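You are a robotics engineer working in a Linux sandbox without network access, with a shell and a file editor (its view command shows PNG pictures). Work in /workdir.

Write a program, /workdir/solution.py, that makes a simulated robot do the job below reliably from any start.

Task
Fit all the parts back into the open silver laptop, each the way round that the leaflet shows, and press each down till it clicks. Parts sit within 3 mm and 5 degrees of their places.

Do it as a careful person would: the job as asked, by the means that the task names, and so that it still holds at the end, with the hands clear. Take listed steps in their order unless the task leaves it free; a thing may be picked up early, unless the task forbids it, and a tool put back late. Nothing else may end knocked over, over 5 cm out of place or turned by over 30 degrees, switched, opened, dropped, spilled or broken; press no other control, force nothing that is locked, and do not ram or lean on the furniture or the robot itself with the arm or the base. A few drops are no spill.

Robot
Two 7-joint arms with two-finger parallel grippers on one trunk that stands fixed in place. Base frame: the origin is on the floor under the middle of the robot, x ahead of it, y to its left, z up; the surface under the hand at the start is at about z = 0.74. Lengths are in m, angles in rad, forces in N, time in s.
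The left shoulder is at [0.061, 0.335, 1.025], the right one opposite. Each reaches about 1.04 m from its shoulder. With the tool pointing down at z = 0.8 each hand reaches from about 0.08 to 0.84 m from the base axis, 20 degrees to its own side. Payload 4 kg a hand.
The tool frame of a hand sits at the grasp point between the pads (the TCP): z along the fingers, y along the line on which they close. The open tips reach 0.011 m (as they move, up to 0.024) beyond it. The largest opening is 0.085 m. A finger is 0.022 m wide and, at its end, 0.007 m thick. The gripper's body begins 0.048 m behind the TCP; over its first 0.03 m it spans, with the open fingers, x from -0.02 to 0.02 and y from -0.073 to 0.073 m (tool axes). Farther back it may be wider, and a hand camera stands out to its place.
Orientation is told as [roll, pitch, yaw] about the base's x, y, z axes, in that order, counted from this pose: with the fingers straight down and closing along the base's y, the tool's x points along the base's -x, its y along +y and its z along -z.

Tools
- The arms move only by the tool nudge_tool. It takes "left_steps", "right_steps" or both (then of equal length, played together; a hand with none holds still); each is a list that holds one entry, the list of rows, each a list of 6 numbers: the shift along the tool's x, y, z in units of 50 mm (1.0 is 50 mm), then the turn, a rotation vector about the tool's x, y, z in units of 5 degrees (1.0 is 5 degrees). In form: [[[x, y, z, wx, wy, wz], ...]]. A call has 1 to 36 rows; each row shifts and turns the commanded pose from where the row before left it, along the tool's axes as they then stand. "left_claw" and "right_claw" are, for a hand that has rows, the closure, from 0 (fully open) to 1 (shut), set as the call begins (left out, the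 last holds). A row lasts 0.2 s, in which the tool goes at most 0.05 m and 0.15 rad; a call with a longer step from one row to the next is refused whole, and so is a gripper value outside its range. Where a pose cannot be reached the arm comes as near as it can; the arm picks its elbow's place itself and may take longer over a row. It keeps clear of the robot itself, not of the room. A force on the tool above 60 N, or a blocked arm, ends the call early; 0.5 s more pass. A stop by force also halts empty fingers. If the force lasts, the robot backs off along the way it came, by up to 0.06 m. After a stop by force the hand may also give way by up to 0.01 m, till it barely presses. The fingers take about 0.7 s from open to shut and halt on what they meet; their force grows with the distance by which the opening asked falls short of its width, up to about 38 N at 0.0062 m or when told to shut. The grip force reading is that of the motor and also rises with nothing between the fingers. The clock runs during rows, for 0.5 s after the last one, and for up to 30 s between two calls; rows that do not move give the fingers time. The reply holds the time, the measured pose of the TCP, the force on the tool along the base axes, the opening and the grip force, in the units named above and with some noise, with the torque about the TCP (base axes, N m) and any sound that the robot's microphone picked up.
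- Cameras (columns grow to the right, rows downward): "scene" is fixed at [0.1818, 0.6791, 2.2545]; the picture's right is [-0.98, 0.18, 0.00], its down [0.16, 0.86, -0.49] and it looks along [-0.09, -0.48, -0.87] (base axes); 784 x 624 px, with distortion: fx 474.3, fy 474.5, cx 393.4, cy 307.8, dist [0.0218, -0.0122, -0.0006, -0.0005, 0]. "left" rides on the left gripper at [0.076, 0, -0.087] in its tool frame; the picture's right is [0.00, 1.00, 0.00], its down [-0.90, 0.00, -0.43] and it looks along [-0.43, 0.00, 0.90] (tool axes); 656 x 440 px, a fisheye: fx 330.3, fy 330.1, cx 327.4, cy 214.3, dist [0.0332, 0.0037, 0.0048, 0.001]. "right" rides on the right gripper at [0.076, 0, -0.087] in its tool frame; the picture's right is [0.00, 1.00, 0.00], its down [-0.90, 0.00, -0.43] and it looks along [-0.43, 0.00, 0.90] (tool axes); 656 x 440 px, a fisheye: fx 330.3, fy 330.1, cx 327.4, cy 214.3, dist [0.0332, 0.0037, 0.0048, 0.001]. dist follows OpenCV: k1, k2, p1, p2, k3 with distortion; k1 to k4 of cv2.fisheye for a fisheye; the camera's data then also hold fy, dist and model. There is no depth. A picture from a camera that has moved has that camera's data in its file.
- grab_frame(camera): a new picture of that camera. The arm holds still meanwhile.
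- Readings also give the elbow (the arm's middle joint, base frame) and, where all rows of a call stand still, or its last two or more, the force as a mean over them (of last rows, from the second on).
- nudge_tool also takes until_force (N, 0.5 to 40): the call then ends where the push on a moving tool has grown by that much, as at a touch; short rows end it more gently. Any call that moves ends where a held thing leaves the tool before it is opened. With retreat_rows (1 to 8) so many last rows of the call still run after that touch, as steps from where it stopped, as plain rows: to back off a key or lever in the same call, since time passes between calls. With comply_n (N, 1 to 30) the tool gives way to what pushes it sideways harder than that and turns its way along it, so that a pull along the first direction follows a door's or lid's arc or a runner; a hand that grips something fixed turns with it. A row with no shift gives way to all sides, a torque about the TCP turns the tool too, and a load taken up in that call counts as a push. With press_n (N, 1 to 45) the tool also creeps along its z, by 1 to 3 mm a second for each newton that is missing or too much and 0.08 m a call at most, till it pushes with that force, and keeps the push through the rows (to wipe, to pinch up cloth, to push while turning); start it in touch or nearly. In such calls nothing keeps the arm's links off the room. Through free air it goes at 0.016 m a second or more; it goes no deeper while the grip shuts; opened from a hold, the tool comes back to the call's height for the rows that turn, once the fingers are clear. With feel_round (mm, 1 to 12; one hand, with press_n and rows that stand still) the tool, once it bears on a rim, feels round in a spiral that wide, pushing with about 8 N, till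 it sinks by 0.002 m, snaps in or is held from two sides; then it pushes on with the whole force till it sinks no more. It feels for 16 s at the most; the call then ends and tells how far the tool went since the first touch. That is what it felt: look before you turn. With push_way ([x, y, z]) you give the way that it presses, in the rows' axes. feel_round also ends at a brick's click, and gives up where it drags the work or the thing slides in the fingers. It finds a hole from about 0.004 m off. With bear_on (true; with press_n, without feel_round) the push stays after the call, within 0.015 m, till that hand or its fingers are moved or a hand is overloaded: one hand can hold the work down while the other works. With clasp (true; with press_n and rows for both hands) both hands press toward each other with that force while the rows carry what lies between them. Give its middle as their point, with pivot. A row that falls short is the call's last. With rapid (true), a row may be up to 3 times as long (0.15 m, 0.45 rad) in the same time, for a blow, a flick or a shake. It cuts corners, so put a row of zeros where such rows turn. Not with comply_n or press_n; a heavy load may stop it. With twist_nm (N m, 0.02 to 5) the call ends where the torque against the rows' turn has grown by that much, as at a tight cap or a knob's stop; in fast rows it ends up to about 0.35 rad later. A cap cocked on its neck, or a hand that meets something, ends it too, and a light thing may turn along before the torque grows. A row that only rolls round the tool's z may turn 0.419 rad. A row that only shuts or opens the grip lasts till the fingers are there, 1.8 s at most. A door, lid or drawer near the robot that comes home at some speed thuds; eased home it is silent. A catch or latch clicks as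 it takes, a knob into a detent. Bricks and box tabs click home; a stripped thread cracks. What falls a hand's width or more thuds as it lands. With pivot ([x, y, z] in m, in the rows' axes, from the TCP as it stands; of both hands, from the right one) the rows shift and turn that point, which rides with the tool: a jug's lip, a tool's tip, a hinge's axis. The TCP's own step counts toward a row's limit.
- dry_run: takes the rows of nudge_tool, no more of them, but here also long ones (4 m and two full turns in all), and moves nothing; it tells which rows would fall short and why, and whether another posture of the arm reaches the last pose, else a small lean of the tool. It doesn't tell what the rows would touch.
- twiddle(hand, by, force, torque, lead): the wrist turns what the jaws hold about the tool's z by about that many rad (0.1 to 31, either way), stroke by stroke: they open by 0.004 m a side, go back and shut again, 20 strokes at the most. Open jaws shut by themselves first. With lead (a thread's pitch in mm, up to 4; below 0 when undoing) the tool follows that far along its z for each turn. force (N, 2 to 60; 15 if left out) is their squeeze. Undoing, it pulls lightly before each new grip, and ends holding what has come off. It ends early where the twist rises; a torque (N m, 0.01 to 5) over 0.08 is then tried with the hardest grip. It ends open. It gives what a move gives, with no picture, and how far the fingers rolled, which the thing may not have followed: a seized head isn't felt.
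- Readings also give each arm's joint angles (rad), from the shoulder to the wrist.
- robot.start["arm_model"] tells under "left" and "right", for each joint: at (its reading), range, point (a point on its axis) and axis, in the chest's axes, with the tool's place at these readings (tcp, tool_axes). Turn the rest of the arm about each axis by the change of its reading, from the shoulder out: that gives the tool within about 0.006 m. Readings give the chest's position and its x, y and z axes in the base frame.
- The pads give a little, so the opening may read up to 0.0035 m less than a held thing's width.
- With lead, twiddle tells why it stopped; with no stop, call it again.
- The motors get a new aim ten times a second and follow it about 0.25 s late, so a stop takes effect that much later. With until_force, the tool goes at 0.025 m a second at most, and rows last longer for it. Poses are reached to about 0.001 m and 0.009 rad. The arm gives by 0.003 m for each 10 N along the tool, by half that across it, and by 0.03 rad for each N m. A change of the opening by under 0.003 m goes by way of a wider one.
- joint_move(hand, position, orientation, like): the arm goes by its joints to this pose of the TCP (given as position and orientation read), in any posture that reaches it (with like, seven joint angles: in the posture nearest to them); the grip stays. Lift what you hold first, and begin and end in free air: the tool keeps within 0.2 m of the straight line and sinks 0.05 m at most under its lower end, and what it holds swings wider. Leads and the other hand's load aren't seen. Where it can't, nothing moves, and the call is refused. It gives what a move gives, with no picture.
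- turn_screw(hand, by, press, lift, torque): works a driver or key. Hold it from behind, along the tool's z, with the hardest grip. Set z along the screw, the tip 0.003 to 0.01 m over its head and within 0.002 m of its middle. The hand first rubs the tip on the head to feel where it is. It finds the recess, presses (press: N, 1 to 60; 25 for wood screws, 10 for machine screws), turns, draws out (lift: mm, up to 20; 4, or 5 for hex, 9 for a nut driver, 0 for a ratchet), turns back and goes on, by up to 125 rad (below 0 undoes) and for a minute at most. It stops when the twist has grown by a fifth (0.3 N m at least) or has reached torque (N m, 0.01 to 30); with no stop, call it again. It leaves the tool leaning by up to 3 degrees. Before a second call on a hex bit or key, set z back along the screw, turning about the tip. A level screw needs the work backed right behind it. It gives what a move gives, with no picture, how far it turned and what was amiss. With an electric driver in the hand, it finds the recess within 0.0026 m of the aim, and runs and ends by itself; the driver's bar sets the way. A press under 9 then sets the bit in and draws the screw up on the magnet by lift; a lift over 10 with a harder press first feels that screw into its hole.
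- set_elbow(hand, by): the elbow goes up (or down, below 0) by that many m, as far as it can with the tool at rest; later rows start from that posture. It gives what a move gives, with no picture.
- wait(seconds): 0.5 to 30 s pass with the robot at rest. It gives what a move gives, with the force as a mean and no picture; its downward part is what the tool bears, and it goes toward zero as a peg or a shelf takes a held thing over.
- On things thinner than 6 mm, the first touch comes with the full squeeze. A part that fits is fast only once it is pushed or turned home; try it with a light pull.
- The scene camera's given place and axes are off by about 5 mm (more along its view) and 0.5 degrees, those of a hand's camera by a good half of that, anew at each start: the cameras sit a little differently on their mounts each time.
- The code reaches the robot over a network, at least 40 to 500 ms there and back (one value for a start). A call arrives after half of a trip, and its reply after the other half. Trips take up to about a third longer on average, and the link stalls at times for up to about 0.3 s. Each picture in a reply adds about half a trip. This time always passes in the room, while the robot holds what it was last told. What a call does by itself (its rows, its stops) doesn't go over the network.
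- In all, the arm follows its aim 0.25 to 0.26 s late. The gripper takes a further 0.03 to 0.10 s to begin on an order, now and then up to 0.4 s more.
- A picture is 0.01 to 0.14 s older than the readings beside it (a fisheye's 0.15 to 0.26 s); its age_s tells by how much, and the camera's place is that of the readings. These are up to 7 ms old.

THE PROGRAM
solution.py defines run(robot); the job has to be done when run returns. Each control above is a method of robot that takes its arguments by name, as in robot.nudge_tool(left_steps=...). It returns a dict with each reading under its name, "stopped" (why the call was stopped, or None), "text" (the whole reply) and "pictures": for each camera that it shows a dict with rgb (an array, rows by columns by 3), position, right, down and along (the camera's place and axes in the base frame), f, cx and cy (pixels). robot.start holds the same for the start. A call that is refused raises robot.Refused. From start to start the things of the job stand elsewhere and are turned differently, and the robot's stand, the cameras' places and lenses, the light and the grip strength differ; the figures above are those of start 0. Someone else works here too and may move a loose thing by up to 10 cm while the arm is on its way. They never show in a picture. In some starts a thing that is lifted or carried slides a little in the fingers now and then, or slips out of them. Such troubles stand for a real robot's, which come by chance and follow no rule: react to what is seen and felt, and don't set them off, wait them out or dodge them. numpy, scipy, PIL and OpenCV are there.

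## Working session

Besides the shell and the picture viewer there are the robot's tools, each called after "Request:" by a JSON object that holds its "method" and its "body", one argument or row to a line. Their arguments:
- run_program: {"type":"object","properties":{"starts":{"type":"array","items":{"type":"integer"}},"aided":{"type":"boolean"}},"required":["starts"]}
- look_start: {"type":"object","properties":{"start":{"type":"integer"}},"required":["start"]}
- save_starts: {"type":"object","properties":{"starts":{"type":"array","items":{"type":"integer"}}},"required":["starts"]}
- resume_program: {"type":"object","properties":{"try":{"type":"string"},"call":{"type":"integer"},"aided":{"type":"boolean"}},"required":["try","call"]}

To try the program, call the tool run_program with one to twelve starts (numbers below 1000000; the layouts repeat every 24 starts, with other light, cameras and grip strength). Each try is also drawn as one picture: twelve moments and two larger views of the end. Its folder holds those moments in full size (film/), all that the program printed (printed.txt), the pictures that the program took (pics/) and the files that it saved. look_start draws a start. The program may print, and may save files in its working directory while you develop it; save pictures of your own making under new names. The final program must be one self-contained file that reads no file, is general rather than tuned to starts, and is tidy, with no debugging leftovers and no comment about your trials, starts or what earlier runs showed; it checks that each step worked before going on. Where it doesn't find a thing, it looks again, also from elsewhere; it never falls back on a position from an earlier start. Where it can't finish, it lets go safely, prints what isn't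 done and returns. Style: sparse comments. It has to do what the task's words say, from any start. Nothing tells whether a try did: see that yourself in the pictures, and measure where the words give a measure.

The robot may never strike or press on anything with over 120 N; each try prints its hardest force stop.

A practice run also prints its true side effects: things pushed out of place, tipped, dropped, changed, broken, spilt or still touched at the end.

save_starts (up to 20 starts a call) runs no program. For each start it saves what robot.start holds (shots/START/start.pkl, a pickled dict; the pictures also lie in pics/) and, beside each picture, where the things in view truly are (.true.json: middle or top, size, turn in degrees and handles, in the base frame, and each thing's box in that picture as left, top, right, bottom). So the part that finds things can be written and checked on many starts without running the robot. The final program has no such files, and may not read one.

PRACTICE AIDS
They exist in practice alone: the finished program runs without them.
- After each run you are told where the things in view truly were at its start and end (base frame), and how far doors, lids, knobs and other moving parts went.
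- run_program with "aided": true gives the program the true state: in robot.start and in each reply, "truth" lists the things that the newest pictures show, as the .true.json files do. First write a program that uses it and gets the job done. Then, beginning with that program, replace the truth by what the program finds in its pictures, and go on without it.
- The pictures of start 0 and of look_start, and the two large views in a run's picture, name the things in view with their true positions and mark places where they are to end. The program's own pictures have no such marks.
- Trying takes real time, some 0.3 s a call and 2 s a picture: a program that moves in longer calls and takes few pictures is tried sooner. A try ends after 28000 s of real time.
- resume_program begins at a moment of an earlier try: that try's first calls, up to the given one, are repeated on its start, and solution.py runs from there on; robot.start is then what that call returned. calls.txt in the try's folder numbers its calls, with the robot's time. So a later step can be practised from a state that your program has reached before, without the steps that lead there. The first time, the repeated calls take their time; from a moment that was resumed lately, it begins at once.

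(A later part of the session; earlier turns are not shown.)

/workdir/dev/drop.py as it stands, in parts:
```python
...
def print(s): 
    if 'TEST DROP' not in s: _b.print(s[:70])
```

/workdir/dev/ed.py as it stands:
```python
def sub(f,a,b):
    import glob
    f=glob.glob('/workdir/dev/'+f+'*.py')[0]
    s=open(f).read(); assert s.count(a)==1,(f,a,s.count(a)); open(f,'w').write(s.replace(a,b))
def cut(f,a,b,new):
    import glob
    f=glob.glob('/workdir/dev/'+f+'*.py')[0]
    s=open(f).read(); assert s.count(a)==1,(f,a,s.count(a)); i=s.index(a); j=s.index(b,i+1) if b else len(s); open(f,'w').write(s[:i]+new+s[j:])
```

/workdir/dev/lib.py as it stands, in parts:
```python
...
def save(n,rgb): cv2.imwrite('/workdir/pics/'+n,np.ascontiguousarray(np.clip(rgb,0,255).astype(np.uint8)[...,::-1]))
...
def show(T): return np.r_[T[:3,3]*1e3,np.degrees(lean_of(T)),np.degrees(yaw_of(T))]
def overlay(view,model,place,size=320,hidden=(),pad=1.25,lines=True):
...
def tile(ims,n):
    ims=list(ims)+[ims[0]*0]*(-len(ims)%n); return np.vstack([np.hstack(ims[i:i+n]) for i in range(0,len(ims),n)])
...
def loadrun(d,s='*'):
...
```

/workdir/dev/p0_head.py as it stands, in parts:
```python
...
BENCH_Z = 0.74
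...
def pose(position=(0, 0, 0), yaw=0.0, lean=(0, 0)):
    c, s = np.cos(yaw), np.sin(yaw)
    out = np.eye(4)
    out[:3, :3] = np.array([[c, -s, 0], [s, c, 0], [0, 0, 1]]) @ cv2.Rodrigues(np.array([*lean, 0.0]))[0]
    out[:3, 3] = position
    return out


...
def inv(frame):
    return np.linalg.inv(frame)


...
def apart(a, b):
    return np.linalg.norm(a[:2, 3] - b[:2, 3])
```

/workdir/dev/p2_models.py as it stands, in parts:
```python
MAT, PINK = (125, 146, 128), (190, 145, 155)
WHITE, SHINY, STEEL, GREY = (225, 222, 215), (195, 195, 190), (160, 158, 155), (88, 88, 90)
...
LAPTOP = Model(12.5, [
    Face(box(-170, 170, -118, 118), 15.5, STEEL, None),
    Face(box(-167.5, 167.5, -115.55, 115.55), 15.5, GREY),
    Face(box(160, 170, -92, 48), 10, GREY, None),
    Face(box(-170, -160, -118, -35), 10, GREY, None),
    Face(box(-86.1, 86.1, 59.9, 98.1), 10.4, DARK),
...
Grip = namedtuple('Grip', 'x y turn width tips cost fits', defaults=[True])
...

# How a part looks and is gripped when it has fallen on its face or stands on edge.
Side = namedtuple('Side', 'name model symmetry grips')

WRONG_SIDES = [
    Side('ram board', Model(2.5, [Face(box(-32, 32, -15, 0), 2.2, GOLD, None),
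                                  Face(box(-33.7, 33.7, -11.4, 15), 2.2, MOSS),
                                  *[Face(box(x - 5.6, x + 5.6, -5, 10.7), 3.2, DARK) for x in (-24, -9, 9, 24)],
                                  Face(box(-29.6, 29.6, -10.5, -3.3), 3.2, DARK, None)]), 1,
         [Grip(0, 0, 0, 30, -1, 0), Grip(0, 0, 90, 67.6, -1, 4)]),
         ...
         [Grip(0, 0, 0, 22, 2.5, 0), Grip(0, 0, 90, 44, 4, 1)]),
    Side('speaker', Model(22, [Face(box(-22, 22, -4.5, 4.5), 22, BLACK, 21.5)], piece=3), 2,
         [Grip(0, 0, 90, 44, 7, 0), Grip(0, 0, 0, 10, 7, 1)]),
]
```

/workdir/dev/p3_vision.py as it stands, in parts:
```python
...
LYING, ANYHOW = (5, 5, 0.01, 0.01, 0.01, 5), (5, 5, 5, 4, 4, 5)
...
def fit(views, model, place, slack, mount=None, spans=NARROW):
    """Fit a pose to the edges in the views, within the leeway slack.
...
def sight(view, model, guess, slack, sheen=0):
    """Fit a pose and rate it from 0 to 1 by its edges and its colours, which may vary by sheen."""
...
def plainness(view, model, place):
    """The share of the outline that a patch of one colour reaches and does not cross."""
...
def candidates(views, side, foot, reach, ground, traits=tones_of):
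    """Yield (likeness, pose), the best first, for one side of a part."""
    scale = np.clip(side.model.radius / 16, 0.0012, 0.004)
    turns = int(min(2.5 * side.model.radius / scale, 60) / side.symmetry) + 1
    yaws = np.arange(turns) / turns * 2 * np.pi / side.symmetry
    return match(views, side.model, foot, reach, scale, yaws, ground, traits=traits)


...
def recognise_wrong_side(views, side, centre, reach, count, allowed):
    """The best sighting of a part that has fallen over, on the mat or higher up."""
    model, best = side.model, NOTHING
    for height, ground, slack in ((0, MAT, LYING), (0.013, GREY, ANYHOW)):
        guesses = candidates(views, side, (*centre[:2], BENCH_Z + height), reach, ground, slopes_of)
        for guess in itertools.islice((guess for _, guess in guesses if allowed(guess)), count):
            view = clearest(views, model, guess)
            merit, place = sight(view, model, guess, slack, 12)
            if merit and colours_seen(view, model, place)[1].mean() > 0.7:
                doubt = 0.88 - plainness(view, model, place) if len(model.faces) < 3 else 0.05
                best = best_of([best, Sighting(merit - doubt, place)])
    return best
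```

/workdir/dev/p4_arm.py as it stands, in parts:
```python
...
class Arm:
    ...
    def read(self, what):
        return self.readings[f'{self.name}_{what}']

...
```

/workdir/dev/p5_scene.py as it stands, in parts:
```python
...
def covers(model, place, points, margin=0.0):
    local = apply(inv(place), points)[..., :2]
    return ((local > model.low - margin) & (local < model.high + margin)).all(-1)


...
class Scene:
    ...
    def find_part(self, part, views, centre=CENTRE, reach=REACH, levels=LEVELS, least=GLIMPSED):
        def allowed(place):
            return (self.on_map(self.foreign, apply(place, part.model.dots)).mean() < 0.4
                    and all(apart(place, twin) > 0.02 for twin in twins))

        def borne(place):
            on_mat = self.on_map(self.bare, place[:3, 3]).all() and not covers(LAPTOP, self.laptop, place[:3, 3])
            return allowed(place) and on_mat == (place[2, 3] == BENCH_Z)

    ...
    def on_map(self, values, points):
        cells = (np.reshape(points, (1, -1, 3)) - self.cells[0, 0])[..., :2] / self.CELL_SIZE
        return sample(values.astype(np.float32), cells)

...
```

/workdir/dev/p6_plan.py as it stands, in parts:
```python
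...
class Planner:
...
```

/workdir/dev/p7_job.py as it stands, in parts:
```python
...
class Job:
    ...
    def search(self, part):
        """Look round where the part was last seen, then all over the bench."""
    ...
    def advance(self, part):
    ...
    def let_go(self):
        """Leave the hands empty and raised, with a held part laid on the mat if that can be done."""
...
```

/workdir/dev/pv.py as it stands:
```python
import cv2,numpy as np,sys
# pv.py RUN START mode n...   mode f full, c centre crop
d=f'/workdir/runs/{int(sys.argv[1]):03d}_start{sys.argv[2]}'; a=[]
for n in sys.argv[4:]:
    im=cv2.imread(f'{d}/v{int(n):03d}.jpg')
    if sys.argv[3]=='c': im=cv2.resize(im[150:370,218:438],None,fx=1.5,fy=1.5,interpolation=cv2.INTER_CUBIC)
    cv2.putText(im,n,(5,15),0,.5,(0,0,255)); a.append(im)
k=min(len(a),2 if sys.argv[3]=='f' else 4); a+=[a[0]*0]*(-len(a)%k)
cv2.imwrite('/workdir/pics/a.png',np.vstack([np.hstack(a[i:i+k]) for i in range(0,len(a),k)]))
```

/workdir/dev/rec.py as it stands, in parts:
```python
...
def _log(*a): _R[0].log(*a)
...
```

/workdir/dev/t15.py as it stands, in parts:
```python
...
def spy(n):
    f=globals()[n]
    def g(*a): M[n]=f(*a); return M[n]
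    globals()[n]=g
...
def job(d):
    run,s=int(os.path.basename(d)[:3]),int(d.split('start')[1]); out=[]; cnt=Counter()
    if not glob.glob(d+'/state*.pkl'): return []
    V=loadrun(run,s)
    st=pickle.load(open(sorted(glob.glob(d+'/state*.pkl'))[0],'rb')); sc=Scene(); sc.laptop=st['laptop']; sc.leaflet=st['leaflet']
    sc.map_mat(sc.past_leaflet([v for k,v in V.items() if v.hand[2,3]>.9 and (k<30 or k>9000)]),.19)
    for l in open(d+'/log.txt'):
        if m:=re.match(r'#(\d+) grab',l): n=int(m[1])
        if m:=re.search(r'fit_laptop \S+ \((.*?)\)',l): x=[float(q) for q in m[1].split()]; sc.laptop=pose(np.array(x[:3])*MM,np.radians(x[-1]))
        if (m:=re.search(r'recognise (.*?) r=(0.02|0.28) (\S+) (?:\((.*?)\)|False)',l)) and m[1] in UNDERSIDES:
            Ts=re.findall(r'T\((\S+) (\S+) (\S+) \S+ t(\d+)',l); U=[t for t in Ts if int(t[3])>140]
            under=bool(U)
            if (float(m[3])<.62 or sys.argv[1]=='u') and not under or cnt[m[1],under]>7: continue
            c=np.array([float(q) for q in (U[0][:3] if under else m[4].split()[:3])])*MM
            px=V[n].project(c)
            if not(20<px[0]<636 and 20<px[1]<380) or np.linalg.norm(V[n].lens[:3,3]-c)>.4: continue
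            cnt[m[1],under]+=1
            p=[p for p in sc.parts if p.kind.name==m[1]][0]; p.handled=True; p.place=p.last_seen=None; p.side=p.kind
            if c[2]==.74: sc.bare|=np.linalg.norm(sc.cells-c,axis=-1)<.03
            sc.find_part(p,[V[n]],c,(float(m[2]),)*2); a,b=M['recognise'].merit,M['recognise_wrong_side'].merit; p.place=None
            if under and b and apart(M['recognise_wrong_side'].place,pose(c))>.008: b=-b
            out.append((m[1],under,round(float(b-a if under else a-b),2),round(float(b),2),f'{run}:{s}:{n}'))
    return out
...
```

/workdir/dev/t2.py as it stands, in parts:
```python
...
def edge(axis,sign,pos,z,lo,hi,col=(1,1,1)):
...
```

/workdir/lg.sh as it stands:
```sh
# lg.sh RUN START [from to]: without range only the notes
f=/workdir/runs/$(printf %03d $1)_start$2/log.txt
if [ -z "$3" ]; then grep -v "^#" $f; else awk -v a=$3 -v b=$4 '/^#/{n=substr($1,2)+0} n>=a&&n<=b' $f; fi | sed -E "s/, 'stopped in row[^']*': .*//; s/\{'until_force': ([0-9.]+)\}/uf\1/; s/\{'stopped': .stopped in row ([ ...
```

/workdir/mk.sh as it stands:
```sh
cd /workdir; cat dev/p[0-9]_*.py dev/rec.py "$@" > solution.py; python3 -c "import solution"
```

View /workdir/pics/a.png

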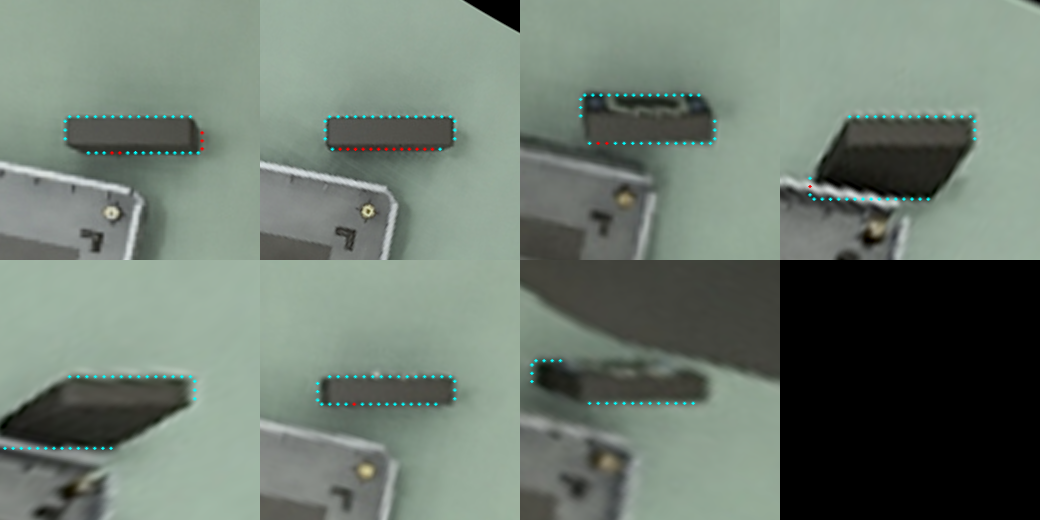

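```bash
cd /workdir/dev; sed -i 's/box(-22, 22, -4.5, 4.5), 22, BLACK, 21.5/box(-22, 22, -4.25, 4.25), 22, BLACK, 21.5/' p2_models.py
sed -e "s/and m\[1\] in UNDERSIDES:/and m[1]=='speaker':/" -e "s/    def g(\*a): M\[n\]=f(\*a); return M\[n\]/    def g(*a): M['prev']=M.get(n); M[n]=f(*a); return M[n]/" -e "s/^            if under and b and.*/            if b>.55 or b>max(a,M['prev'].merit): print(f'{run}:{s}:{n}',m[2],[t[3] for t in Ts],'top %.2f under %.2f edge %.2f'%(a,M['prev'].merit,b),show(inv(sc.laptop)@M['recognise_wrong_side'].place).round(),'%.0f'%(apart(pose(c),M['recognise_wrong_side'].place)*1e3))/" t15.py > t20.py; python3 t20.py a 18 24 26 27 | grep -v "^speaker"
```

```text
18:2401:364 0.28 ['0'] top 0.95 under 0.54 edge 0.77 [ 81.  25.  14.   0.   1. 180.] 212
18:2401:390 0.28 ['14'] top 0.83 under 0.60 edge 0.58 [ -6. 101.  13.  -0.   1. 180.] 139
24:2404:267 0.28 ['180'] top 0.26 under 0.95 edge 0.81 [  -2.  102.   13.   -1.   -0. -180.] 36
24:2404:296 0.28 ['180'] top 0.28 under 0.77 edge 0.60 [  -2.  103.   13.   -1.   -0. -179.] 36
24:2404:300 0.28 ['180'] top 0.37 under 0.64 edge 0.69 [-127.  122.    0.    0.   -0. -179.] 155
24:2404:303 0.28 ['180'] top 0.41 under 0.89 edge 0.64 [ -12.  102.   13.    1.   -0. -179.] 42
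24:2404:308 0.28 ['180'] top 0.27 under 0.63 edge 0.71 [ -49.  103.   14.    2.    0. -179.] 75
24:2404:311 0.28 ['180'] top 0.37 under 0.86 edge 0.67 [ 83.  30.  14.   0.   0. 180.] 77
24:2409:219 0.28 ['10'] top 0.90 under 0.53 edge 0.73 [  6.  52.  13.   0.   1. 180.] 122
24:2409:253 0.28 ['180'] top 0.38 under 0.86 edge 0.80 [-119. -112.   14.   -1.   -1.  178.] 120
24:2409:257 0.28 ['180'] top 0.34 under 0.92 edge 0.77 [-77. -76.  13.  -0.   0. -90.] 98
24:2409:261 0.28 ['180'] top 0.35 under 0.91 edge 0.79 [-103. -109.   14.    2.    0.  180.] 105
24:2409:266 0.28 ['180'] top 0.92 under 1.08 edge 0.66 [  4.  76.  16.   0.   1. 178.] 215
26:2401:266 0.28 ['0'] top 0.92 under 0.61 edge 0.61 [-60.  57.  13.   0.   0. 180.] 102
27:1203:176 0.28 ['0'] top 0.80 under 0.35 edge 0.67 [-152.  -75.   13.    3.    0.   91.] 45
27:1203:194 0.28 ['5'] top 0.93 under 0.68 edge 0.97 [-103.  -32.   14.   -1.   -1.  179.] 137
27:2418:246 0.28 ['0'] top 0.94 under 0.56 edge 0.63 [ -51.   39.   12.    0.   -1. -179.] 246
18:2418:302 0.28 ['167'] top 0.28 under 0.71 edge 0.65 [  67.  -94.   12.    0.    2. -178.] 184
18:2418:305 0.28 ['167'] top 0.30 under 0.77 edge 0.66 [ 103.  -92.   12.    1.    2. -178.] 171
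18:2418:331 0.28 ['167'] top 0.34 under 0.85 edge 0.57 [  63.  -95.   12.    0.    2. -178.] 185
18:2418:334 0.28 ['167'] top 0.28 under 0.73 edge 0.63 [ 103.  -90.   13.    0.    1. -178.] 170
18:2418:360 0.28 ['167'] top 0.30 under 0.96 edge 0.56 [  58.  -95.   12.    0.    1. -179.] 187
18:2418:363 0.28 ['167'] top 0.33 under 0.63 edge 0.67 [  51.  -91.   12.    1.    2. -178.] 186
18:2418:392 0.28 ['167'] top 0.31 under 0.69 edge 0.60 [ 104.  -90.   13.    0.    1. -178.] 170
24:2407:248 0.28 ['0'] top 0.93 under 0.16 edge 0.59 [-39. -10.  13.   1.   1.  -1.] 103
24:2407:279 0.28 ['19'] top 0.84 under 0.57 edge 0.60 [-75.  -9.  14.  -0.   0.  -1.] 233
24:2407:282 0.02 ['19'] top 0.84 under 0.18 edge 0.59 [142. 125.  -0.  -0.   0.  -2.] 22
24:2418:227 0.28 ['174'] top 0.25 under 0.54 edge 0.65 [ 48. -95.  13.  -0.   1.  -1.] 191
24:2418:257 0.28 ['0'] top 0.92 under 0.60 edge 0.85 [  66.   23.   14.   -0.   -2. -177.] 257
24:2418:274 0.28 ['29'] top 0.77 under 0.30 edge 0.63 [-61.  51.  13.   3.  -0.  -0.] 50
24:2418:292 0.28 ['29'] top 0.86 under 0.32 edge 0.74 [ -40.   46.   14.    1.   -1. -180.] 55
26:2409:272 0.28 ['0'] top 0.88 under 0.44 edge 0.60 [174. 275.  13.   0.  -1. 165.] 224
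27:1205:185 0.28 ['0'] top 0.87 under 0.62 edge 0.75 [-20. -86.  14.  -1.   0. 180.] 117
27:2404:280 0.28 ['0'] top 0.95 under 0.40 edge 0.82 [  1.  56.  13.   4.   0. 180.] 71
```

```bash
cd /workdir/dev; python3 - <<'EOF'
from ed import *
sub('p2',"""# How a part looks and is gripped when it has fallen on its face or stands on edge.
Side = namedtuple('Side', 'name model symmetry grips')""","""# How a part looks and is gripped when it has fallen on its face or stands on edge, and the heights
# over the bench at which it can be told from its surroundings.
Side = namedtuple('Side', 'name model symmetry grips heights', defaults=[(0, 0.013)])""")
sub('p2',"Grip(0, 0, 0, 10, 7, 1)]),","Grip(0, 0, 0, 10, 7, 1)], (0,)),")
sub('p3','''    for height, ground, slack in ((0, MAT, LYING), (0.013, GREY, ANYHOW)):
        guesses = candidates(views, side, (*centre[:2], BENCH_Z + height), reach, ground, slopes_of)''','''    for height in side.heights:
        guesses = candidates(views, side, (*centre[:2], BENCH_Z + height), reach, GREY if height else MAT, slopes_of)''')
sub('p3','sight(view, model, guess, slack, 12)','sight(view, model, guess, ANYHOW if height else LYING, 12)')
sub('p5','''            on_mat = self.on_map(self.bare, place[:3, 3]).all() and not covers(LAPTOP, self.laptop, place[:3, 3])
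            return allowed(place) and on_mat == (place[2, 3] == BENCH_Z)''','''            foot = place[:3, 3]
            on_mat = self.on_map(self.bare, foot).all() and not covers(LAPTOP, self.laptop, foot, 0.008)
            return allowed(place) and on_mat == (foot[2] == BENCH_Z)''')
EOF
cat > edge.py <<'EOF'
# test: speakers first; stand them on edge / lay them upside down on purpose
_install=Job.install; _fm=Planner.fitting_moves; _ov=Job.overturn
def _inst(self,part):
    global TAKING_PITCH,LEAVING_PITCH
    self.part=part
    if part.kind.name not in('speaker','port board','ram board'): part.bay=part.kind.bays[0]; return
    Planner.fitting_moves=Planner.righting_moves; kind=part.kind
    if kind.name=='speaker':
        TAKING_PITCH,LEAVING_PITCH=46,-45
        part.kind=part.side=kind._replace(grips=[Grip(0,0,90,44,3,0)])
    for attempt in range(3):
        try:
            self.advance(part)
            if part.place is None: break
        except Mishap as e:
            _log('setup',e); self.let_go()
    TAKING_PITCH,LEAVING_PITCH=58,-56; part.kind=part.side=kind
    Planner.fitting_moves=_fm; part.failures.clear(); _log('SETUP DONE',part.kind.name)
    _install(self,part)
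Job.install=_inst; Job.inspect=Job.secure=lambda s:None
EOF
cd ..; sh mk.sh dev/edge.py
```

```text
(no output)
```

Request:
{"method": "run_program", "body": {
  "starts": [1212,1205,2409],
  "aided": true
}}

```text
start 1212: the program ran to its end; ended at 577 s after 222 calls; force stops 0; side effects: none; picture: runs/028_start1212/film.png
truly, at the start (base frame, m): silver laptop middle [0.509, -0.011, 0.75], turned 10.0 degrees; blower fan middle [0.558, 0.191, 0.745], turned -116.0 degrees; copper heat pipe middle [0.688, 0.404, 0.744], turned -2.0 degrees; laptop ram board middle [0.684, -0.277, 0.756], turned -98.0 degrees; wifi module middle [0.772, -0.271, 0.756], turned -98.0 degrees; yellow clock cell middle [0.766, -0.318, 0.757], turned -98.0 degrees; slim disk middle [0.742, -0.165, 0.744], turned -87.0 degrees; blue port board middle [0.676, -0.357, 0.758], turned -98.0 degrees; charging board middle [0.759, -0.368, 0.76], turned -98.0 degrees; flat battery middle [0.868, 0.332, 0.745], turned -110.0 degrees; laptop speaker middle [0.781, 0.276, 0.745], turned 95.0 degrees; laptop speaker middle [0.409, 0.24, 0.745], turned -30.0 degrees; pink parts rest middle [0.718, -0.314, 0.747], turned -98.0 degrees; power module middle [0.593, 0.512, 0.766], turned -90.0 degrees
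truly, at the end (base frame, m): silver laptop middle [0.51, -0.011, 0.75], turned 10.0 degrees; blower fan middle [0.558, 0.191, 0.745], turned -116.0 degrees; copper heat pipe middle [0.688, 0.404, 0.744], turned -2.0 degrees; laptop ram board middle [0.468, 0.009, 0.759], turned 9.0 degrees; wifi module middle [0.772, -0.271, 0.756], turned -98.0 degrees; slim disk middle [0.742, -0.165, 0.744], turned -87.0 degrees; blue port board middle [0.528, -0.329, 0.755], turned 82.0 degrees; charging board middle [0.759, -0.368, 0.76], turned -98.0 degrees; flat battery middle [0.868, 0.332, 0.745], turned -110.0 degrees; laptop speaker middle [0.409, 0.24, 0.745], turned -30.0 degrees; cooler fan middle [0.573, 0.688, 0.753], turned -90.0 degrees; finned heat sink middle [0.593, 0.59, 0.763], turned -90.0 degrees; power module middle [0.593, 0.512, 0.766], turned -90.0 degrees; processor middle [0.653, 0.7, 0.756], turned -90.0 degrees; card rack middle [0.673, 0.612, 0.747], turned -90.0 degrees
ram board: stopped in row 4 (left hand): the held thing left the tool; the commanded pose is now the measured one
port board: it was not found
port board: it was not found
port board: it was not found
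Stopping: the port board could not be fitted
Not fitted: port board, disk, speaker, speaker, battery

start 1205: the program ran to its end; ended at 754 s after 264 calls; force stops 0; side effects: none; picture: runs/028_start1205/film.png
truly, at the start (base frame, m): silver laptop middle [0.63, 0.04, 0.75], turned -86.0 degrees; blower fan middle [0.347, 0.236, 0.745], turned -71.0 degrees; copper heat pipe middle [0.648, 0.327, 0.744], turned -103.0 degrees; laptop ram board middle [0.531, -0.228, 0.756], turned -80.0 degrees; wifi module middle [0.612, -0.195, 0.756], turned -80.0 degrees; yellow clock cell middle [0.621, -0.242, 0.757], turned -80.0 degrees; slim disk middle [0.739, -0.314, 0.744], turned 34.0 degrees; blue port board middle [0.546, -0.306, 0.758], turned -80.0 degrees; charging board middle [0.629, -0.292, 0.76], turned -80.0 degrees; flat battery middle [0.866, 0.291, 0.745], turned 170.0 degrees; laptop speaker middle [0.367, 0.045, 0.745], turned -24.0 degrees; laptop speaker middle [0.433, 0.312, 0.745], turned 69.0 degrees; pink parts rest middle [0.574, -0.253, 0.747], turned -80.0 degrees
truly, at the end (base frame, m): silver laptop middle [0.63, 0.04, 0.75], turned -86.0 degrees; blower fan middle [0.347, 0.237, 0.745], turned -71.0 degrees; copper heat pipe middle [0.648, 0.327, 0.744], turned -103.0 degrees; laptop ram board middle [0.653, 0.08, 0.759], turned -87.0 degrees; wifi module middle [0.612, -0.195, 0.756], turned -80.0 degrees; yellow clock cell middle [0.621, -0.242, 0.757], turned -80.0 degrees; slim disk middle [0.739, -0.314, 0.744], turned 34.0 degrees; blue port board middle [0.584, -0.111, 0.758], turned -86.0 degrees; charging board middle [0.629, -0.292, 0.76], turned -80.0 degrees; flat battery middle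 [0.866, 0.291, 0.745], turned 170.0 degrees; laptop speaker middle [0.724, -0.086, 0.756], turned 94.0 degrees; laptop speaker middle [0.375, 0.29, 0.751], turned -141.0 degrees; cooler fan middle [0.523, 0.688, 0.753], turned -90.0 degrees; finned heat sink middle [0.543, 0.59, 0.763], turned -90.0 degrees; power module middle [0.543, 0.512, 0.766], turned -90.0 degrees; processor middle [0.603, 0.7, 0.756], turned -90.0 degrees
ram board: stopped in row 4 (left hand): the held thing left the tool; the commanded pose is now the measured one
speaker: the arm fell short of its aim
speaker: the arm fell short of its aim
speaker: the arm fell short of its aim
speaker: the arm fell short of its aim
speaker: the arm fell short of its aim
speaker: the arm fell short of its aim
speaker: the arm fell short of its aim
speaker: the arm fell short of its aim
speaker: the arm fell short of its aim
speaker: the arm fell short of its aim
speaker: the arm fell short of its aim
speaker: the arm fell short of its aim
speaker: the arm fell short of its aim
speaker: the arm fell short of its aim
speaker: the arm fell short of its aim
speaker: the arm fell short of its aim
speaker: the arm fell short of its aim
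speaker: the arm fell short of its aim
Stopping: the speaker could not be fitted
Not fitted: speaker, battery

start 2409: the program ran to its end; ended at 944 s after 307 calls; force stops 0; side effects: none; picture: runs/028_start2409/film.png
truly, at the start (base frame, m): silver laptop middle [0.527, -0.04, 0.75], turned -167.0 degrees; blower fan middle [0.476, 0.322, 0.745], turned -164.0 degrees; copper heat pipe middle [0.637, 0.233, 0.744], turned -100.0 degrees; laptop ram board middle [0.42, -0.274, 0.756], turned -94.0 degrees; wifi module middle [0.507, -0.262, 0.756], turned -94.0 degrees; yellow clock cell middle [0.503, -0.31, 0.757], turned -94.0 degrees; slim disk middle [0.6, -0.273, 0.744], turned -64.0 degrees; blue port board middle [0.416, -0.354, 0.758], turned -94.0 degrees; charging board middle [0.5, -0.36, 0.76], turned -94.0 degrees; flat battery middle [0.808, 0.284, 0.745], turned -147.0 degrees; laptop speaker middle [0.5, 0.198, 0.745], turned -108.0 degrees; laptop speaker middle [0.403, 0.213, 0.745], turned 165.0 degrees; pink parts rest middle [0.455, -0.308, 0.747], turned -94.0 degrees; power module middle [0.543, 0.412, 0.766], turned -90.0 degrees; red ram stick middle [0.685, 0.408, 0.763], turned -90.0 degrees; finned heat sink middle [0.543, 0.49, 0.763], turned -90.0 degrees
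truly, at the end (base frame, m): silver laptop middle [0.527, -0.04, 0.75], turned -167.0 degrees; blower fan middle [0.476, 0.322, 0.745], turned -164.0 degrees; copper heat pipe middle [0.637, 0.233, 0.744], turned -100.0 degrees; laptop ram board middle [0.57, -0.057, 0.759], turned -167.0 degrees; wifi module middle [0.507, -0.262, 0.756], turned -94.0 degrees; yellow clock cell middle [0.503, -0.31, 0.757], turned -94.0 degrees; slim disk middle [0.6, -0.273, 0.744], turned -64.0 degrees; blue port board middle [0.64, -0.463, 0.755], turned 84.0 degrees; charging board middle [0.5, -0.36, 0.76], turned -94.0 degrees; flat battery middle [0.808, 0.284, 0.745], turned -147.0 degrees; laptop speaker middle [0.5, 0.198, 0.745], turned -108.0 degrees; laptop speaker middle [0.403, 0.213, 0.745], turned 165.0 degrees; cooler fan middle [0.531, 0.588, 0.753], turned -92.0 degrees; finned heat sink middle [0.548, 0.489, 0.763], turned -92.0 degrees; processor middle [0.611, 0.598, 0.756], turned -91.0 degrees; power module middle [0.547, 0.412, 0.766], turned -92.0 degrees
ram board: stopped in row 14 (right hand): the held thing left the tool; the commanded pose is now the measured one
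ram board: something lies where it was to be set down
port board: it was not found
port board: it was not found
port board: it was not found
Stopping: the port board could not be fitted
Not fitted: port board, disk, speaker, speaker, battery
```

```bash
cd /workdir; for s in 1212 1205 2409; do echo $s; W=140 sh lg.sh 28 $s | grep "==\|!!\|SETUP\|install\|r=0.28" | cut -c1-125 | awk '/fell short|not found/{k++} k<2'; done
```

```text
1212
  == ram board shift right cost 0.6 w=30 frame (0 0 21.6 0) to (560 -260 740 -97.6)
  == ram board overturn right cost 11.7 w=30 frame (-11 0 19.8 0 58 180) to (531.4 -279.4 760.3 0 -56 -97.7)
  !! advance stopped in row 22 (right hand): the held thing left the tool
  see ram board r=0.28 0.89 (600.9 -6.8 752.9 3.6 0.3 -43.1) T(601 -7 752 -43 t5)
  == ram board shift left cost 6.3 w=30 frame (-9.2 0 23.4 0 12 180) to (590 220 740 -103.1)
  !! grasp the fingers did not close on it as they should
  SETUP DONE ram board
  == ram board insert left cost 4.2 w=30 frame (-2.2 0 23.4 0 12 180) to (467.7 8.6 756.8 9.8)
  !! advance stopped in row 4 (left hand): the held thing left the tool
  see ram board r=0.28 0.94 (597.1 -14.2 751.7 0.8 1.2 -43.2) T(597 -14 750 -43 t3)
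  == ram board insert right cost 7.1 w=30 frame (-2.2 0 23.4 0 12 180) to (467.7 8.6 756.8 9.8)
  install ram board done at call 111 t=251.0
  == port board shift right cost 0.8 w=36 frame (6.5 0 26 0) to (530 -320 740 -97.3)
  == port board overturn right cost 9.7 w=36 frame (-4 0 24.5 0 58 180) to (532.2 -303.4 765 0 -56 -97.5)
  SETUP DONE port board
  see port board r=0.28 0.28 (509.4 -117.4 751.6 -1.6 0.8 35.7) T(528 -329 740 82 t90)
  see port board r=0.28 0.37 (721.1 -158.1 751.8 -4.6 2.1 -80.9) T(528 -329 740 82 t90)
  !! search it was not found
  see port board r=0.28 0.43 (525 -115.7 752.9 2.4 0.3 35.7) T(528 -329 740 82 t90)
  see port board r=0.28 0.41 (732.5 -145.1 740 -82.1) T(528 -329 740 82 t90)
1205
  == ram board shift right cost 0.6 w=30 frame (0 0 21.6 0) to (410 -140 740 -139.9)
  == ram board overturn left cost 11.7 w=30 frame (-11 0 19.8 0 58 180) to (388.2 -133.1 760.3 0 -56 -139.8)
  SETUP DONE ram board
  see ram board r=0.28 0.41 (408.4 -113.9 740 41) T(370 -147 739 -140 t115)
  == ram board overturn left cost 11.7 w=30 frame (-11 0 20.8 0 58 180) to (388.2 -133.1 761.3 0 -56 -139.6)
  !! advance stopped in row 4 (left hand): the held thing left the tool
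  see ram board r=0.28 1.00 (418.4 -128.7 740 -174.9) T(418 -129 740 -175 t0)
  == ram board insert left cost 4.6 w=30 frame (-2.2 0 23.4 0 12 180) to (653.3 79.6 756.8 -86.1)
  install ram board done at call 86 t=253.6
  == port board shift right cost 0.6 w=36 frame (6.5 0 26 0) to (410 -140 740 -139.7)
  == port board overturn left cost 9.7 w=36 frame (-4 0 24.5 0 58 180) to (392.7 -129.1 765 0 -56 -139.4)
  SETUP DONE port board
  see port board r=0.28 0.73 (348.2 -168 740 39.5) T(348 -168 740 39 t0)
  == port board insert left cost 0.7 w=36 frame (6.5 0 26 180) to (584 -110.5 753.6 -86.1)
  install port board done at call 130 t=369.8
  == speaker shift left cost 0.6 w=44 frame (0 0 24.9 -90) to (380 40 740 126.2)
  == speaker overturn left cost 7.7 w=44 frame (0 -7.9 26.2 0 46 -90) to (380.9 32.3 766.3 0 -45 96.4)
  SETUP DONE speaker
  see speaker r=0.28 0.41 (653 198.1 752.4 -0.7 0.8 15.7) T(433 312 740 69 t0)
  == speaker shift right cost 0.5 w=44 frame (0 0 28.9 90) to (350 190 740 -131.8)
  == speaker shift left cost 0.5 w=22 frame (0 0 26.6 0) to (380 40 740 153.4)
  see speaker r=0.28 0.29 (522.6 -180.6 754 16.5) T(380 53 740 6 t90)
  == speaker shift left cost 1.2 w=10 frame (0 0 31.4 0) to (380 40 740 -143.4)
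  see speaker r=0.28 0.25 (365.1 219.8 753.1 0.2 0.1 146.8) T(433 312 740 69 t0)
  == speaker shift left cost 1.6 w=44 frame (0 0 28.9 -90) to (380 40 740 -143.6)
  == speaker overturn right cost 9.7 w=44 frame (0 9.6 28 0 58 90) to (385.5 32.5 768.4 0 -56 126.4)
  see speaker r=0.28 0.23 (489.5 175.7 753.1 0.1 -1 118.9) T(433 312 740 69 t0)
  == speaker shift left cost 2.2 w=44 frame (0 -7 28.9 -90) to (410 40 740 -145.8)
  == speaker overturn right cost 9.7 w=44 frame (0 9.6 28 0 58 90) to (385.5 32.4 768.4 0 -56 125.8)
  see speaker r=0.28 0.86 (361.6 59.5 740 57.4) T(361 59 740 -123 t0)
  == speaker insert right cost 1.5 w=22 frame (0 0 26.6 180) to (724.6 -85.8 750.6 -86.1)
  install speaker done at call 211 t=614.5
  == speaker shift left cost 0.6 w=44 frame (0 0 24.9 90) to (440 280 740 39.2)
  == speaker overturn right cost 7.7 w=44 frame (0 -7.9 26.2 0 46 -90) to (384.9 274 766.3 0 -45 129)
  SETUP DONE speaker
  see speaker r=0.28 0.29 (519 33 751.6 0.6 0.2 94.4) T(724 -86 751 94 t0)
  see speaker r=0.28 0.00 False T(724 -86 751 94 t0) T(375 290 740 -141 t90)
  !! search the arm fell short of its aim
2409
  == ram board shift right cost 0.6 w=30 frame (0 0 21.6 0) to (620 -440 740 -94.1)
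  == ram board overturn right cost 11.7 w=30 frame (-11 0 19.8 0 58 180) to (650.8 -429.3 760.3 0 -56 -94.2)
  SETUP DONE ram board
  see ram board r=0.28 0.57 (650.8 -433.3 740 86.9) T(651 -433 740 -93 t180)
  == ram board overturn right cost 11.7 w=30 frame (-11 0 20.8 0 58 180) to (650.6 -429.3 761.3 0 -56 -93.2)
  !! advance stopped in row 14 (right hand): the held thing left the tool
  see ram board r=0.28 0.63 (674.9 -38.5 740 -165) T(765 -298 740 -54 t180)
  == ram board shift right cost 8.7 w=67.6 frame (0 -0.8 17.8 0 12 -90) to (740 -350 740 -83.7)
  !! set_down something lies where it was to be set down
  see ram board r=0.28 0.55 (747.1 -340.8 740 98.4) T(747 -341 740 -82 t180)
  == ram board shift right cost 6.5 w=30 frame (4.8 0 24.4 0 12 180) to (650 -410 740 69)
  see ram board r=0.28 0.38 (638 -439.5 740 -110.4) T(649 -411 740 69 t180)
  == ram board overturn right cost 11.7 w=30 frame (11 0 20.8 0 58 0) to (653.9 -400 761.3 0 -56 -111.4)
  see ram board r=0.28 0.97 (653.1 -402.1 740 68.8) T(653 -402 740 69 t0)
  == ram board insert right cost 5.4 w=30 frame (2.2 0 23.4 0 12 0) to (570 -57.1 756.8 -167.1)
  install ram board done at call 131 t=374.0
  == port board shift right cost 0.8 w=36 frame (6.5 0 26 0) to (620 -440 740 -93.8)
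  == port board overturn right cost 9.7 w=36 frame (-4 0 24.5 0 58 180) to (651.1 -423.3 765 0 -56 -93.9)
  SETUP DONE port board
  see port board r=0.28 0.24 (599.9 -309.8 751.3 -1.7 21.4 72.1) T(640 -463 740 84 t90)
  see port board r=0.28 0.00 False T(640 -463 740 84 t90)
  == port board insert left cost 3.8 w=36 frame (7.9 0 27.3 0 8 0) to (371.7 -18.3 753.6 -167.2)
  see port board r=0.28 0.00 False T(640 -463 740 84 t90)
  !! search it was not found
  see port board r=0.28 0.00 False T(640 -463 740 84 t90)
  == port board insert left cost 5.3 w=36 frame (7.9 0 27.3 0 8 0) to (371.5 -18.5 753.6 -167.1)
  see port board r=0.28 0.00 False T(640 -463 740 84 t90)
  == port board shift left cost 10.6 w=36 frame (24.5 0 28.3 0 32 0) to (650 310 740 -119)
  see port board r=0.28 0.00 False T(640 -463 740 84 t90)
```

```bash
cd /workdir; n=$(grep -B1 -m1 "fell short" runs/028_start1205/log.txt | head -1 | awk '{print substr($1,2)}'); J=1 W=260 sh lg.sh 28 1205 $((n-6)) $((n+3)); grep "^#" runs/028_start2409/log.txt | python3 -c "
import sys,re
for l in sys.stdin:
    m=re.search(r'p=\[(.*?)\] o=\[(.*?)\] F=\[(.*?)\]',l)
    if m and ' l n=' in l:
        p=eval(m[1]);o=eval(m[2])
        if p[1]>200 and p[2]<900: print(l.split()[0],p,o,m[3])
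" | head -40
```

```text
#239 grab left 
#239 creep (-0.1 -0.3 0.2 -0.1 0.1 0)
  see speaker r=0.28 0.29 (519 33 751.6 0.6 0.2 94.4) T(724 -86 751 94 t0)
  recognise_wrong_side 0.00 False
  recognise_wrong_side 0.29 (225.8 285.8 740 91)
#240 l n=11 d=[-77.0,-330.8,-86.9]  p=[296.4,628.6,981.2] o=[0.004,-0.002,3.101] F=[-0.41,0.34,0.05] w=0.0849 g=0.0 j=[-0.6,0.2,0.3,1.8,-0.1,1.1,1.0] 
#241 r n=34 d=[75.2,-913.1,125.7] {'claw': 0.0} p=[355.2,293.5,857.5] o=[0.0,0.0,-3.14] F=[-0.64,0.44,0.13] w=0.0849 g=0.2 j=[1.2,1.1,0.5,0.6,-0.4,1.5,-1.0] 
#242 grab right 
#242 creep (0.4 -0.5 -0.2 -0.1 0.2 0)
  see speaker r=0.28 0.00 False T(724 -86 751 94 t0) T(375 290 740 -141 t90)
  recognise_wrong_side 0.00 False
  recognise_wrong_side 0.39 (382.2 249.1 740 108.8)
#243 l n=22 d=[361.1,-260.9,-59.8] {'claw': 0.176} p=[619.3,280.1,1041.4] o=[0.004,-0.004,0.31] F=[0.23,-0.55,0.27] w=0.0699 g=0.1 j=[-0.1,0.7,-0.4,1.0,0.2,1.5,2.6] 
#244 grab left 
#244 creep (-0.2 0.6 0.1 0.1)
#245 l n=8 d=[222.4,91.9,0.3] {'claw': 0.176} p=[500.7,290.1,1043.9] o=[0.002,-0.005,0.31] F=[-0.3,-0.7,1.0] w=0.0699 g=0.0 j=[-0.2,0.4,-0.4,1.5,0.2,1.4,2.6] {'left hand out of reach,approached as far as the arm can': 'row 4 (row 4: the arm would meet the othe
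  !! search the arm fell short of its aim
#246 r n=34 d=[-74.7,913.1,-125.9]  p=[354.9,293.8,857.6] o=[-0.002,0.0,-3.14] F=[1.0,-0.4,-0.7] w=0.0849 g=0.1 j=[1.2,1.1,0.5,0.6,-0.4,1.5,-1.0] {'right hand out of reach,approached as far as the arm can': 'row 1 (row 1: the arm would meet the other arm; shor
  !! search the arm fell short of its aim
#247 r n=34 d=[-75.4,913.0,-123.5]  p=[354.9,293.7,857.5] o=[-0.002,0.0,-3.14] F=[0.9,0.3,0.4] w=0.0849 g=0.0 j=[1.2,1.1,0.5,0.6,-0.4,1.5,-1.0] {'right hand out of reach,approached as far as the arm can': 'row 1 (row 1: the arm would meet the other arm; short 
  !! search the arm fell short of its aim
#248 r n=34 d=[-75.4,912.9,-123.6]  p=[354.9,293.7,857.6] o=[-0.002,0.0,-3.14] F=[0.4,0.8,0.0] w=0.0849 g=0.1 j=[1.2,1.1,0.5,0.6,-0.4,1.5,-1.0] {'right hand out of reach,approached as far as the arm can': 'row 1 (row 1: the arm would meet the other arm; short 
  !! search the arm fell short of its aim
#172 (769.2, 569.3, 819.3) (0.003, 0.14, 2.917) 0.39, 0.0, -0.39
#174 (743.2, 578.9, 878.6) (0.002, 0.209, 2.791) -0.41, -0.22, 0.42
#200 (737.9, 562.5, 881.8) (-0.002, 0.211, 3.138) 0.58, -0.14, -0.12
#212 (771.0, 573.2, 819.2) (-0.001, 0.138, 2.913) 0.52, 0.23, -0.42
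#214 (741.8, 587.0, 880.2) (-0.002, 0.209, 2.785) -0.23, -0.15, 0.2
#226 (767.3, 573.2, 820.6) (-0.003, 0.56, -3.129) 0.49, -0.37, -0.37
#228 (756.1, 585.3, 878.6) (-0.002, 0.208, 2.793) -0.01, 0.02, 0.53
#254 (754.3, 576.3, 880.4) (0.0, 0.209, -3.142) 0.49, -0.4, 0.03
#266 (768.8, 574.1, 830.3) (0.007, -0.215, 1.341) -3.49, 2.3, 8.3
#268 (740.5, 583.0, 876.7) (0.005, 0.211, 2.793) 0.19, 0.19, 0.02
#280 (768.7, 560.1, 822.1) (0.0, 0.351, 2.935) 0.68, 0.46, -0.28
#282 (734.9, 572.7, 880.7) (0.002, 0.208, 2.789) -0.54, 0.15, 0.83
```

```bash
cd /workdir; sh lg.sh 28 2409 | grep -A1 "port board r=0.42" | grep -v "^--" | head -8;  sh lg.sh 28 1205 145 200 | grep -v "creep\| n=" | cut -c1-100 | sed 's/recognise_wrong_side/ws/' | awk '/^#/{printf "\n%s", $1; next} /ws/{printf " |%s", $0; next} /see/{printf " %s %s", $3,$4; next} {printf "\n %s", $0}'; python3 dev/pv.py 28 1205 f 239 242; cp pics/a.png pics/b.png; python3 dev/pv.py 28 2409 f 175 267; python3 -c "
import cv2,numpy as np
cv2.imwrite('pics/a.png',np.vstack([cv2.imread('pics/b.png'),cv2.imread('pics/a.png')]))"
```

```text
  see port board r=0.42 0.95 (416.1 -354.4 754 -93.8) T(416 -354 754 -94 t0)
  see disk r=0.42 1.01 (599.7 -273.5 740 -64.3) T(600 -273 740 -64 t0)
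  see port board r=0.42 0.61 (777.3 565.8 740 167.2) T(640 -463 740 84 t90)
  recognise_wrong_side 0.56 (363.1 -19.5 757.1 5.3 -1.9 12.3)
  see port board r=0.42 0.58 (779.1 569.2 740 166.4) T(640 -463 740 84 t90)
  recognise_wrong_side 0.49 (444.3 -66 755.4 -3.9 0 101.1)
  see port board r=0.42 0.49 (749.6 598.4 740 175.3) T(640 -463 740 84 t90)
  recognise_wrong_side 0.48 (371.6 -16.4 751.9 -1.3 1.5 11.9)

   grasp w=0.0439 (0 -7.9 25.7 0 46 -90)
   SETUP DONE speaker
#153 r=0.28 0.41 |  ws 0.50 (551.2 140.5 753.3 0 0.4 93.6) |  ws 0.70 (357 194 740 18.2)
   == speaker shift right cost 0.5 w=44 frame (0 0 28.9 90) to (350 190 740 -131.8)
#156 r=0.02 0.00 |  ws 0.00 False |  ws 0.56 (360.2 209.6 740 17.4) r=0.13 0.23 |  ws 0.77 (380.6 52.1 740 3.4) |  ws 0.56 (360.2 209.6 740 17.4)
   == speaker shift left cost 0.5 w=22 frame (0 0 26.6 0) to (380 40 740 153.4)
#159 r=0.02 0.00 |  ws 0.00 False |  ws 0.62 (381 53.5 740 6.4) r=0.13 0.00 |  ws 0.00 False |  ws 0.62 (381 53.5 740 6.4)
#161 r=0.28 0.29 |  ws 0.28 (495.5 -198.8 752.2 0.5 0.2 93.5) |  ws 0.70 (380.8 53.6 740 6.6)
   == speaker shift left cost 1.2 w=10 frame (0 0 31.4 0) to (380 40 740 -143.4)
#163 r=0.02 0.00 |  ws 0.00 False |  ws 0.60 (381.1 53.1 740 7) r=0.13 0.00 |  ws 0.00 False |  ws 0.60 (381.1 53.1 740 7)
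#165 r=0.28 0.25 |  ws 0.28 (493.3 -191.5 754.2 0.5 0 94.9) |  ws 0.70 (380.8 53.8 740 6.4)
   == speaker shift left cost 1.6 w=44 frame (0 0 28.9 -90) to (380 40 740 -143.6)
#167 r=0.02 0.00 |  ws 0.56 (380.4 52.9 740 6.5) |  ws 1.00 (380.1 53.2 740 6.6)
   grasp w=0.0439 (0 -1 29.5 -90)
   == speaker overturn right cost 9.7 w=44 frame (0 9.6 28 0 58 90) to (385.5 32.5 768.4 0 -56 126.4)
#179 r=0.02 0.00 |  ws 0.35 (383.1 39 740 36.5) |  ws 0.21 (389.2 35 740 42.7) r=0.13 0.19 |  ws 0.35 (383.1 39 740 36.5) |  ws 0.57 (495.8 155.3 740 94)
#181 r=0.28 0.23 |  ws 0.59 (529.1 185.5 753.3 -0.4 -1.6 2.2) |  ws 0.77 (501.5 41.4 740 94.2)
   == speaker shift left cost 2.2 w=44 frame (0 -7 28.9 -90) to (410 40 740 -145.8)
#184 r=0.02 0.00 |  ws 0.00 False |  ws 0.00 False r=0.13 0.00 |  ws 0.49 (537.4 138.5 753.5 0.2 0 93.8) |  ws 0.65 (381.1 42 740 35.8)
   == speaker overturn right cost 9.7 w=44 frame (0 9.6 28 0 58 90) to (385.5 32.4 768.4 0 -56 125.8)
#188 r=0.02 0.00 |  ws 0.33 (382.9 39 740 36.1) |  ws 0.79 (380.1 41.5 740 36.1)
   grasp w=0.0439 (0 10.6 28 0 58 90)
#199 r=0.28 0.86 |  ws 0.29 (567.8 -132.1 754.5 0.2 -2 14.3) |  ws 0.43 (342.5 249.4 740 18.7)
   == speaker insert right cost 1.5 w=22 frame (0 0 26.6 180) to (724.6 -85.8 750.6 -86.1)
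```

View /workdir/pics/a.png

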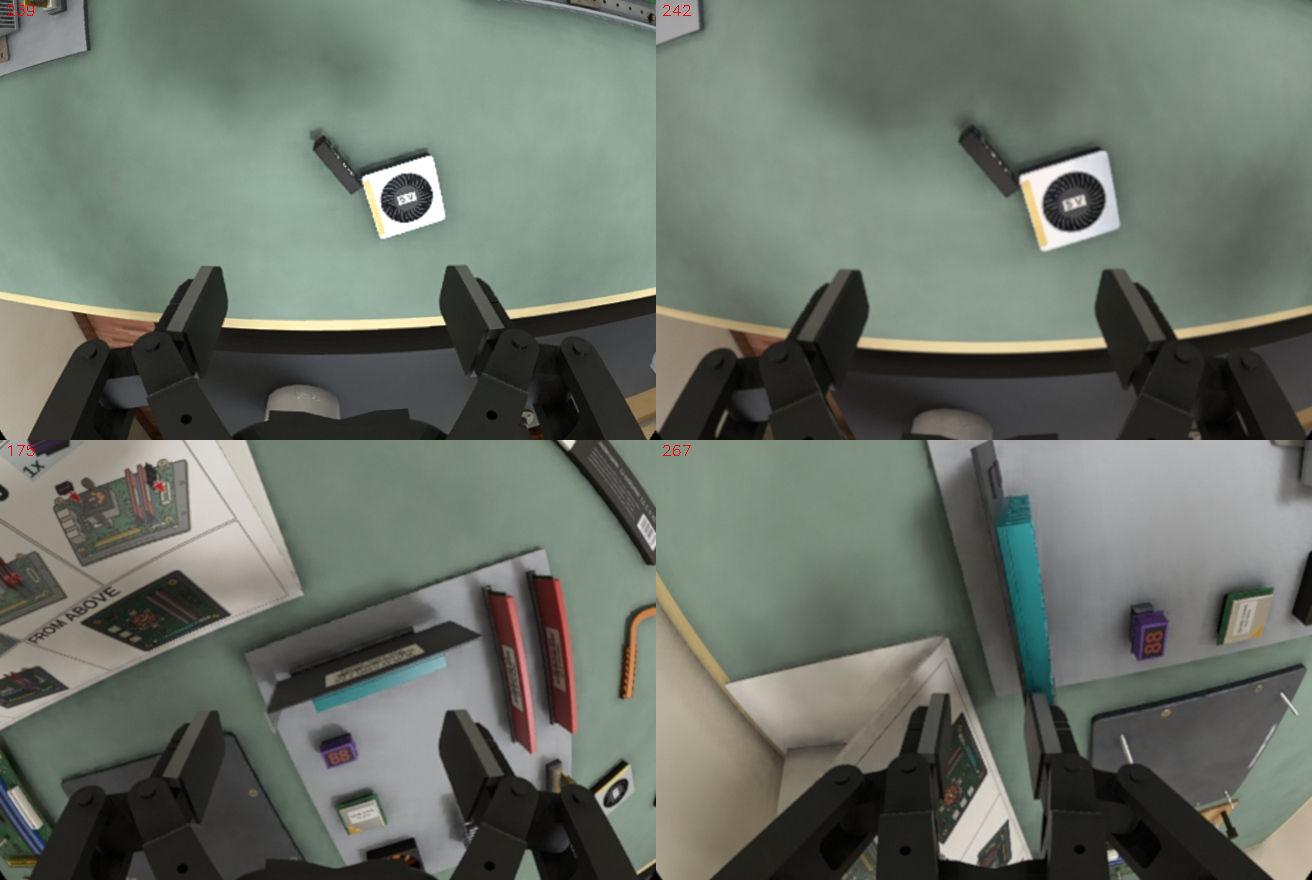

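```bash
cd /workdir/dev; cat > t19.py <<'EOF'
exec(open('/workdir/dev/lib.py').read())
side=WRONG_SIDES[-1]; m=side.model; ims=[]
V=loadrun(28,1205)
A,B,C=pose((.3801,.0532,.74),np.radians(6.5)),pose((.3801,.0415,.74),np.radians(36)),pose((.375,.290,.74),np.radians(39))
for n,T in [(153,A),(159,A),(163,A),(167,A),(179,B),(181,B),(239,C),(242,C)]:
    v=V[n]; f=sight(v,m,T,LYING,12)
    c=list(itertools.islice(candidates([v],side,T[:3,3],(.28,.28),MAT,slopes_of),40)); k=np.argmin([apart(x[1],T) for x in c])
    g=sight(v,m,c[k][1],LYING,12)
    print(n,'%.2f sup %.2f pl %.2f'%(f.merit,fit([v],m,T,LYING)[1],plainness(v,m,f.place)),show(inv(T)@f.place).round(1),'| rank',k,'%.2f'%c[k][0],show(inv(T)@c[k][1]).round(),'%.2f pl %.2f'%(g.merit,plainness(v,m,g.place)))
    ims.append(overlay(v,m,f.place,260,pad=2))
save('a.png',tile(ims,4))
EOF
python3 t19.py
```

```text
153 0.78 sup 0.73 pl 1.00 [ 0.6  0.1  0.  -0.   0.  -0.1] | rank 29 0.56 [ 0. -0.  0.  0.  0.  2.] 0.78 pl 1.00
159 0.65 sup 0.56 pl 0.86 [ 0.9  0.2 -0.  -0.   0.  -0.1] | rank 3 0.65 [ 1. -0.  0.  0.  0.  2.] 0.66 pl 0.86
163 0.59 sup 0.46 pl 0.86 [ 0.9 -0.2  0.  -0.   0.   0. ] | rank 5 0.62 [ 1. -0.  0.  0.  0.  2.] 0.62 pl 0.86
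167 0.88 sup 0.87 pl 1.00 [-0.1 -0.  -0.   0.  -0.   0. ] | rank 7 0.63 [ 0. -0.  0.  0.  0.  2.] 0.87 pl 1.00
179 0.67 sup 0.64 pl 0.89 [-0.1  0.1 -0.   0.   0.   0.4] | rank 26 0.55 [ 2.  9.  0.  0.  0. -2.] 0.30 pl 0.56
181 0.64 sup 0.49 pl 1.00 [-0.9 -1.  -0.   0.  -0.   0.4] | rank 0 0.74 [-2. -0.  0.  0.  0. -2.] 0.64 pl 1.00
239 0.85 sup 0.85 pl 0.89 [ 0.3  0.3 -0.   0.   0.  -0.3] | rank 17 0.54 [2. 9. 0. 0. 0. 4.] 0.23 pl 0.78
242 0.67 sup 0.59 pl 0.86 [ 0.5  0.2 -0.   0.   0.  -0.1] | rank 17 0.47 [-9.  9.  0.  0.  0.  4.] 0.33 pl 0.64
```

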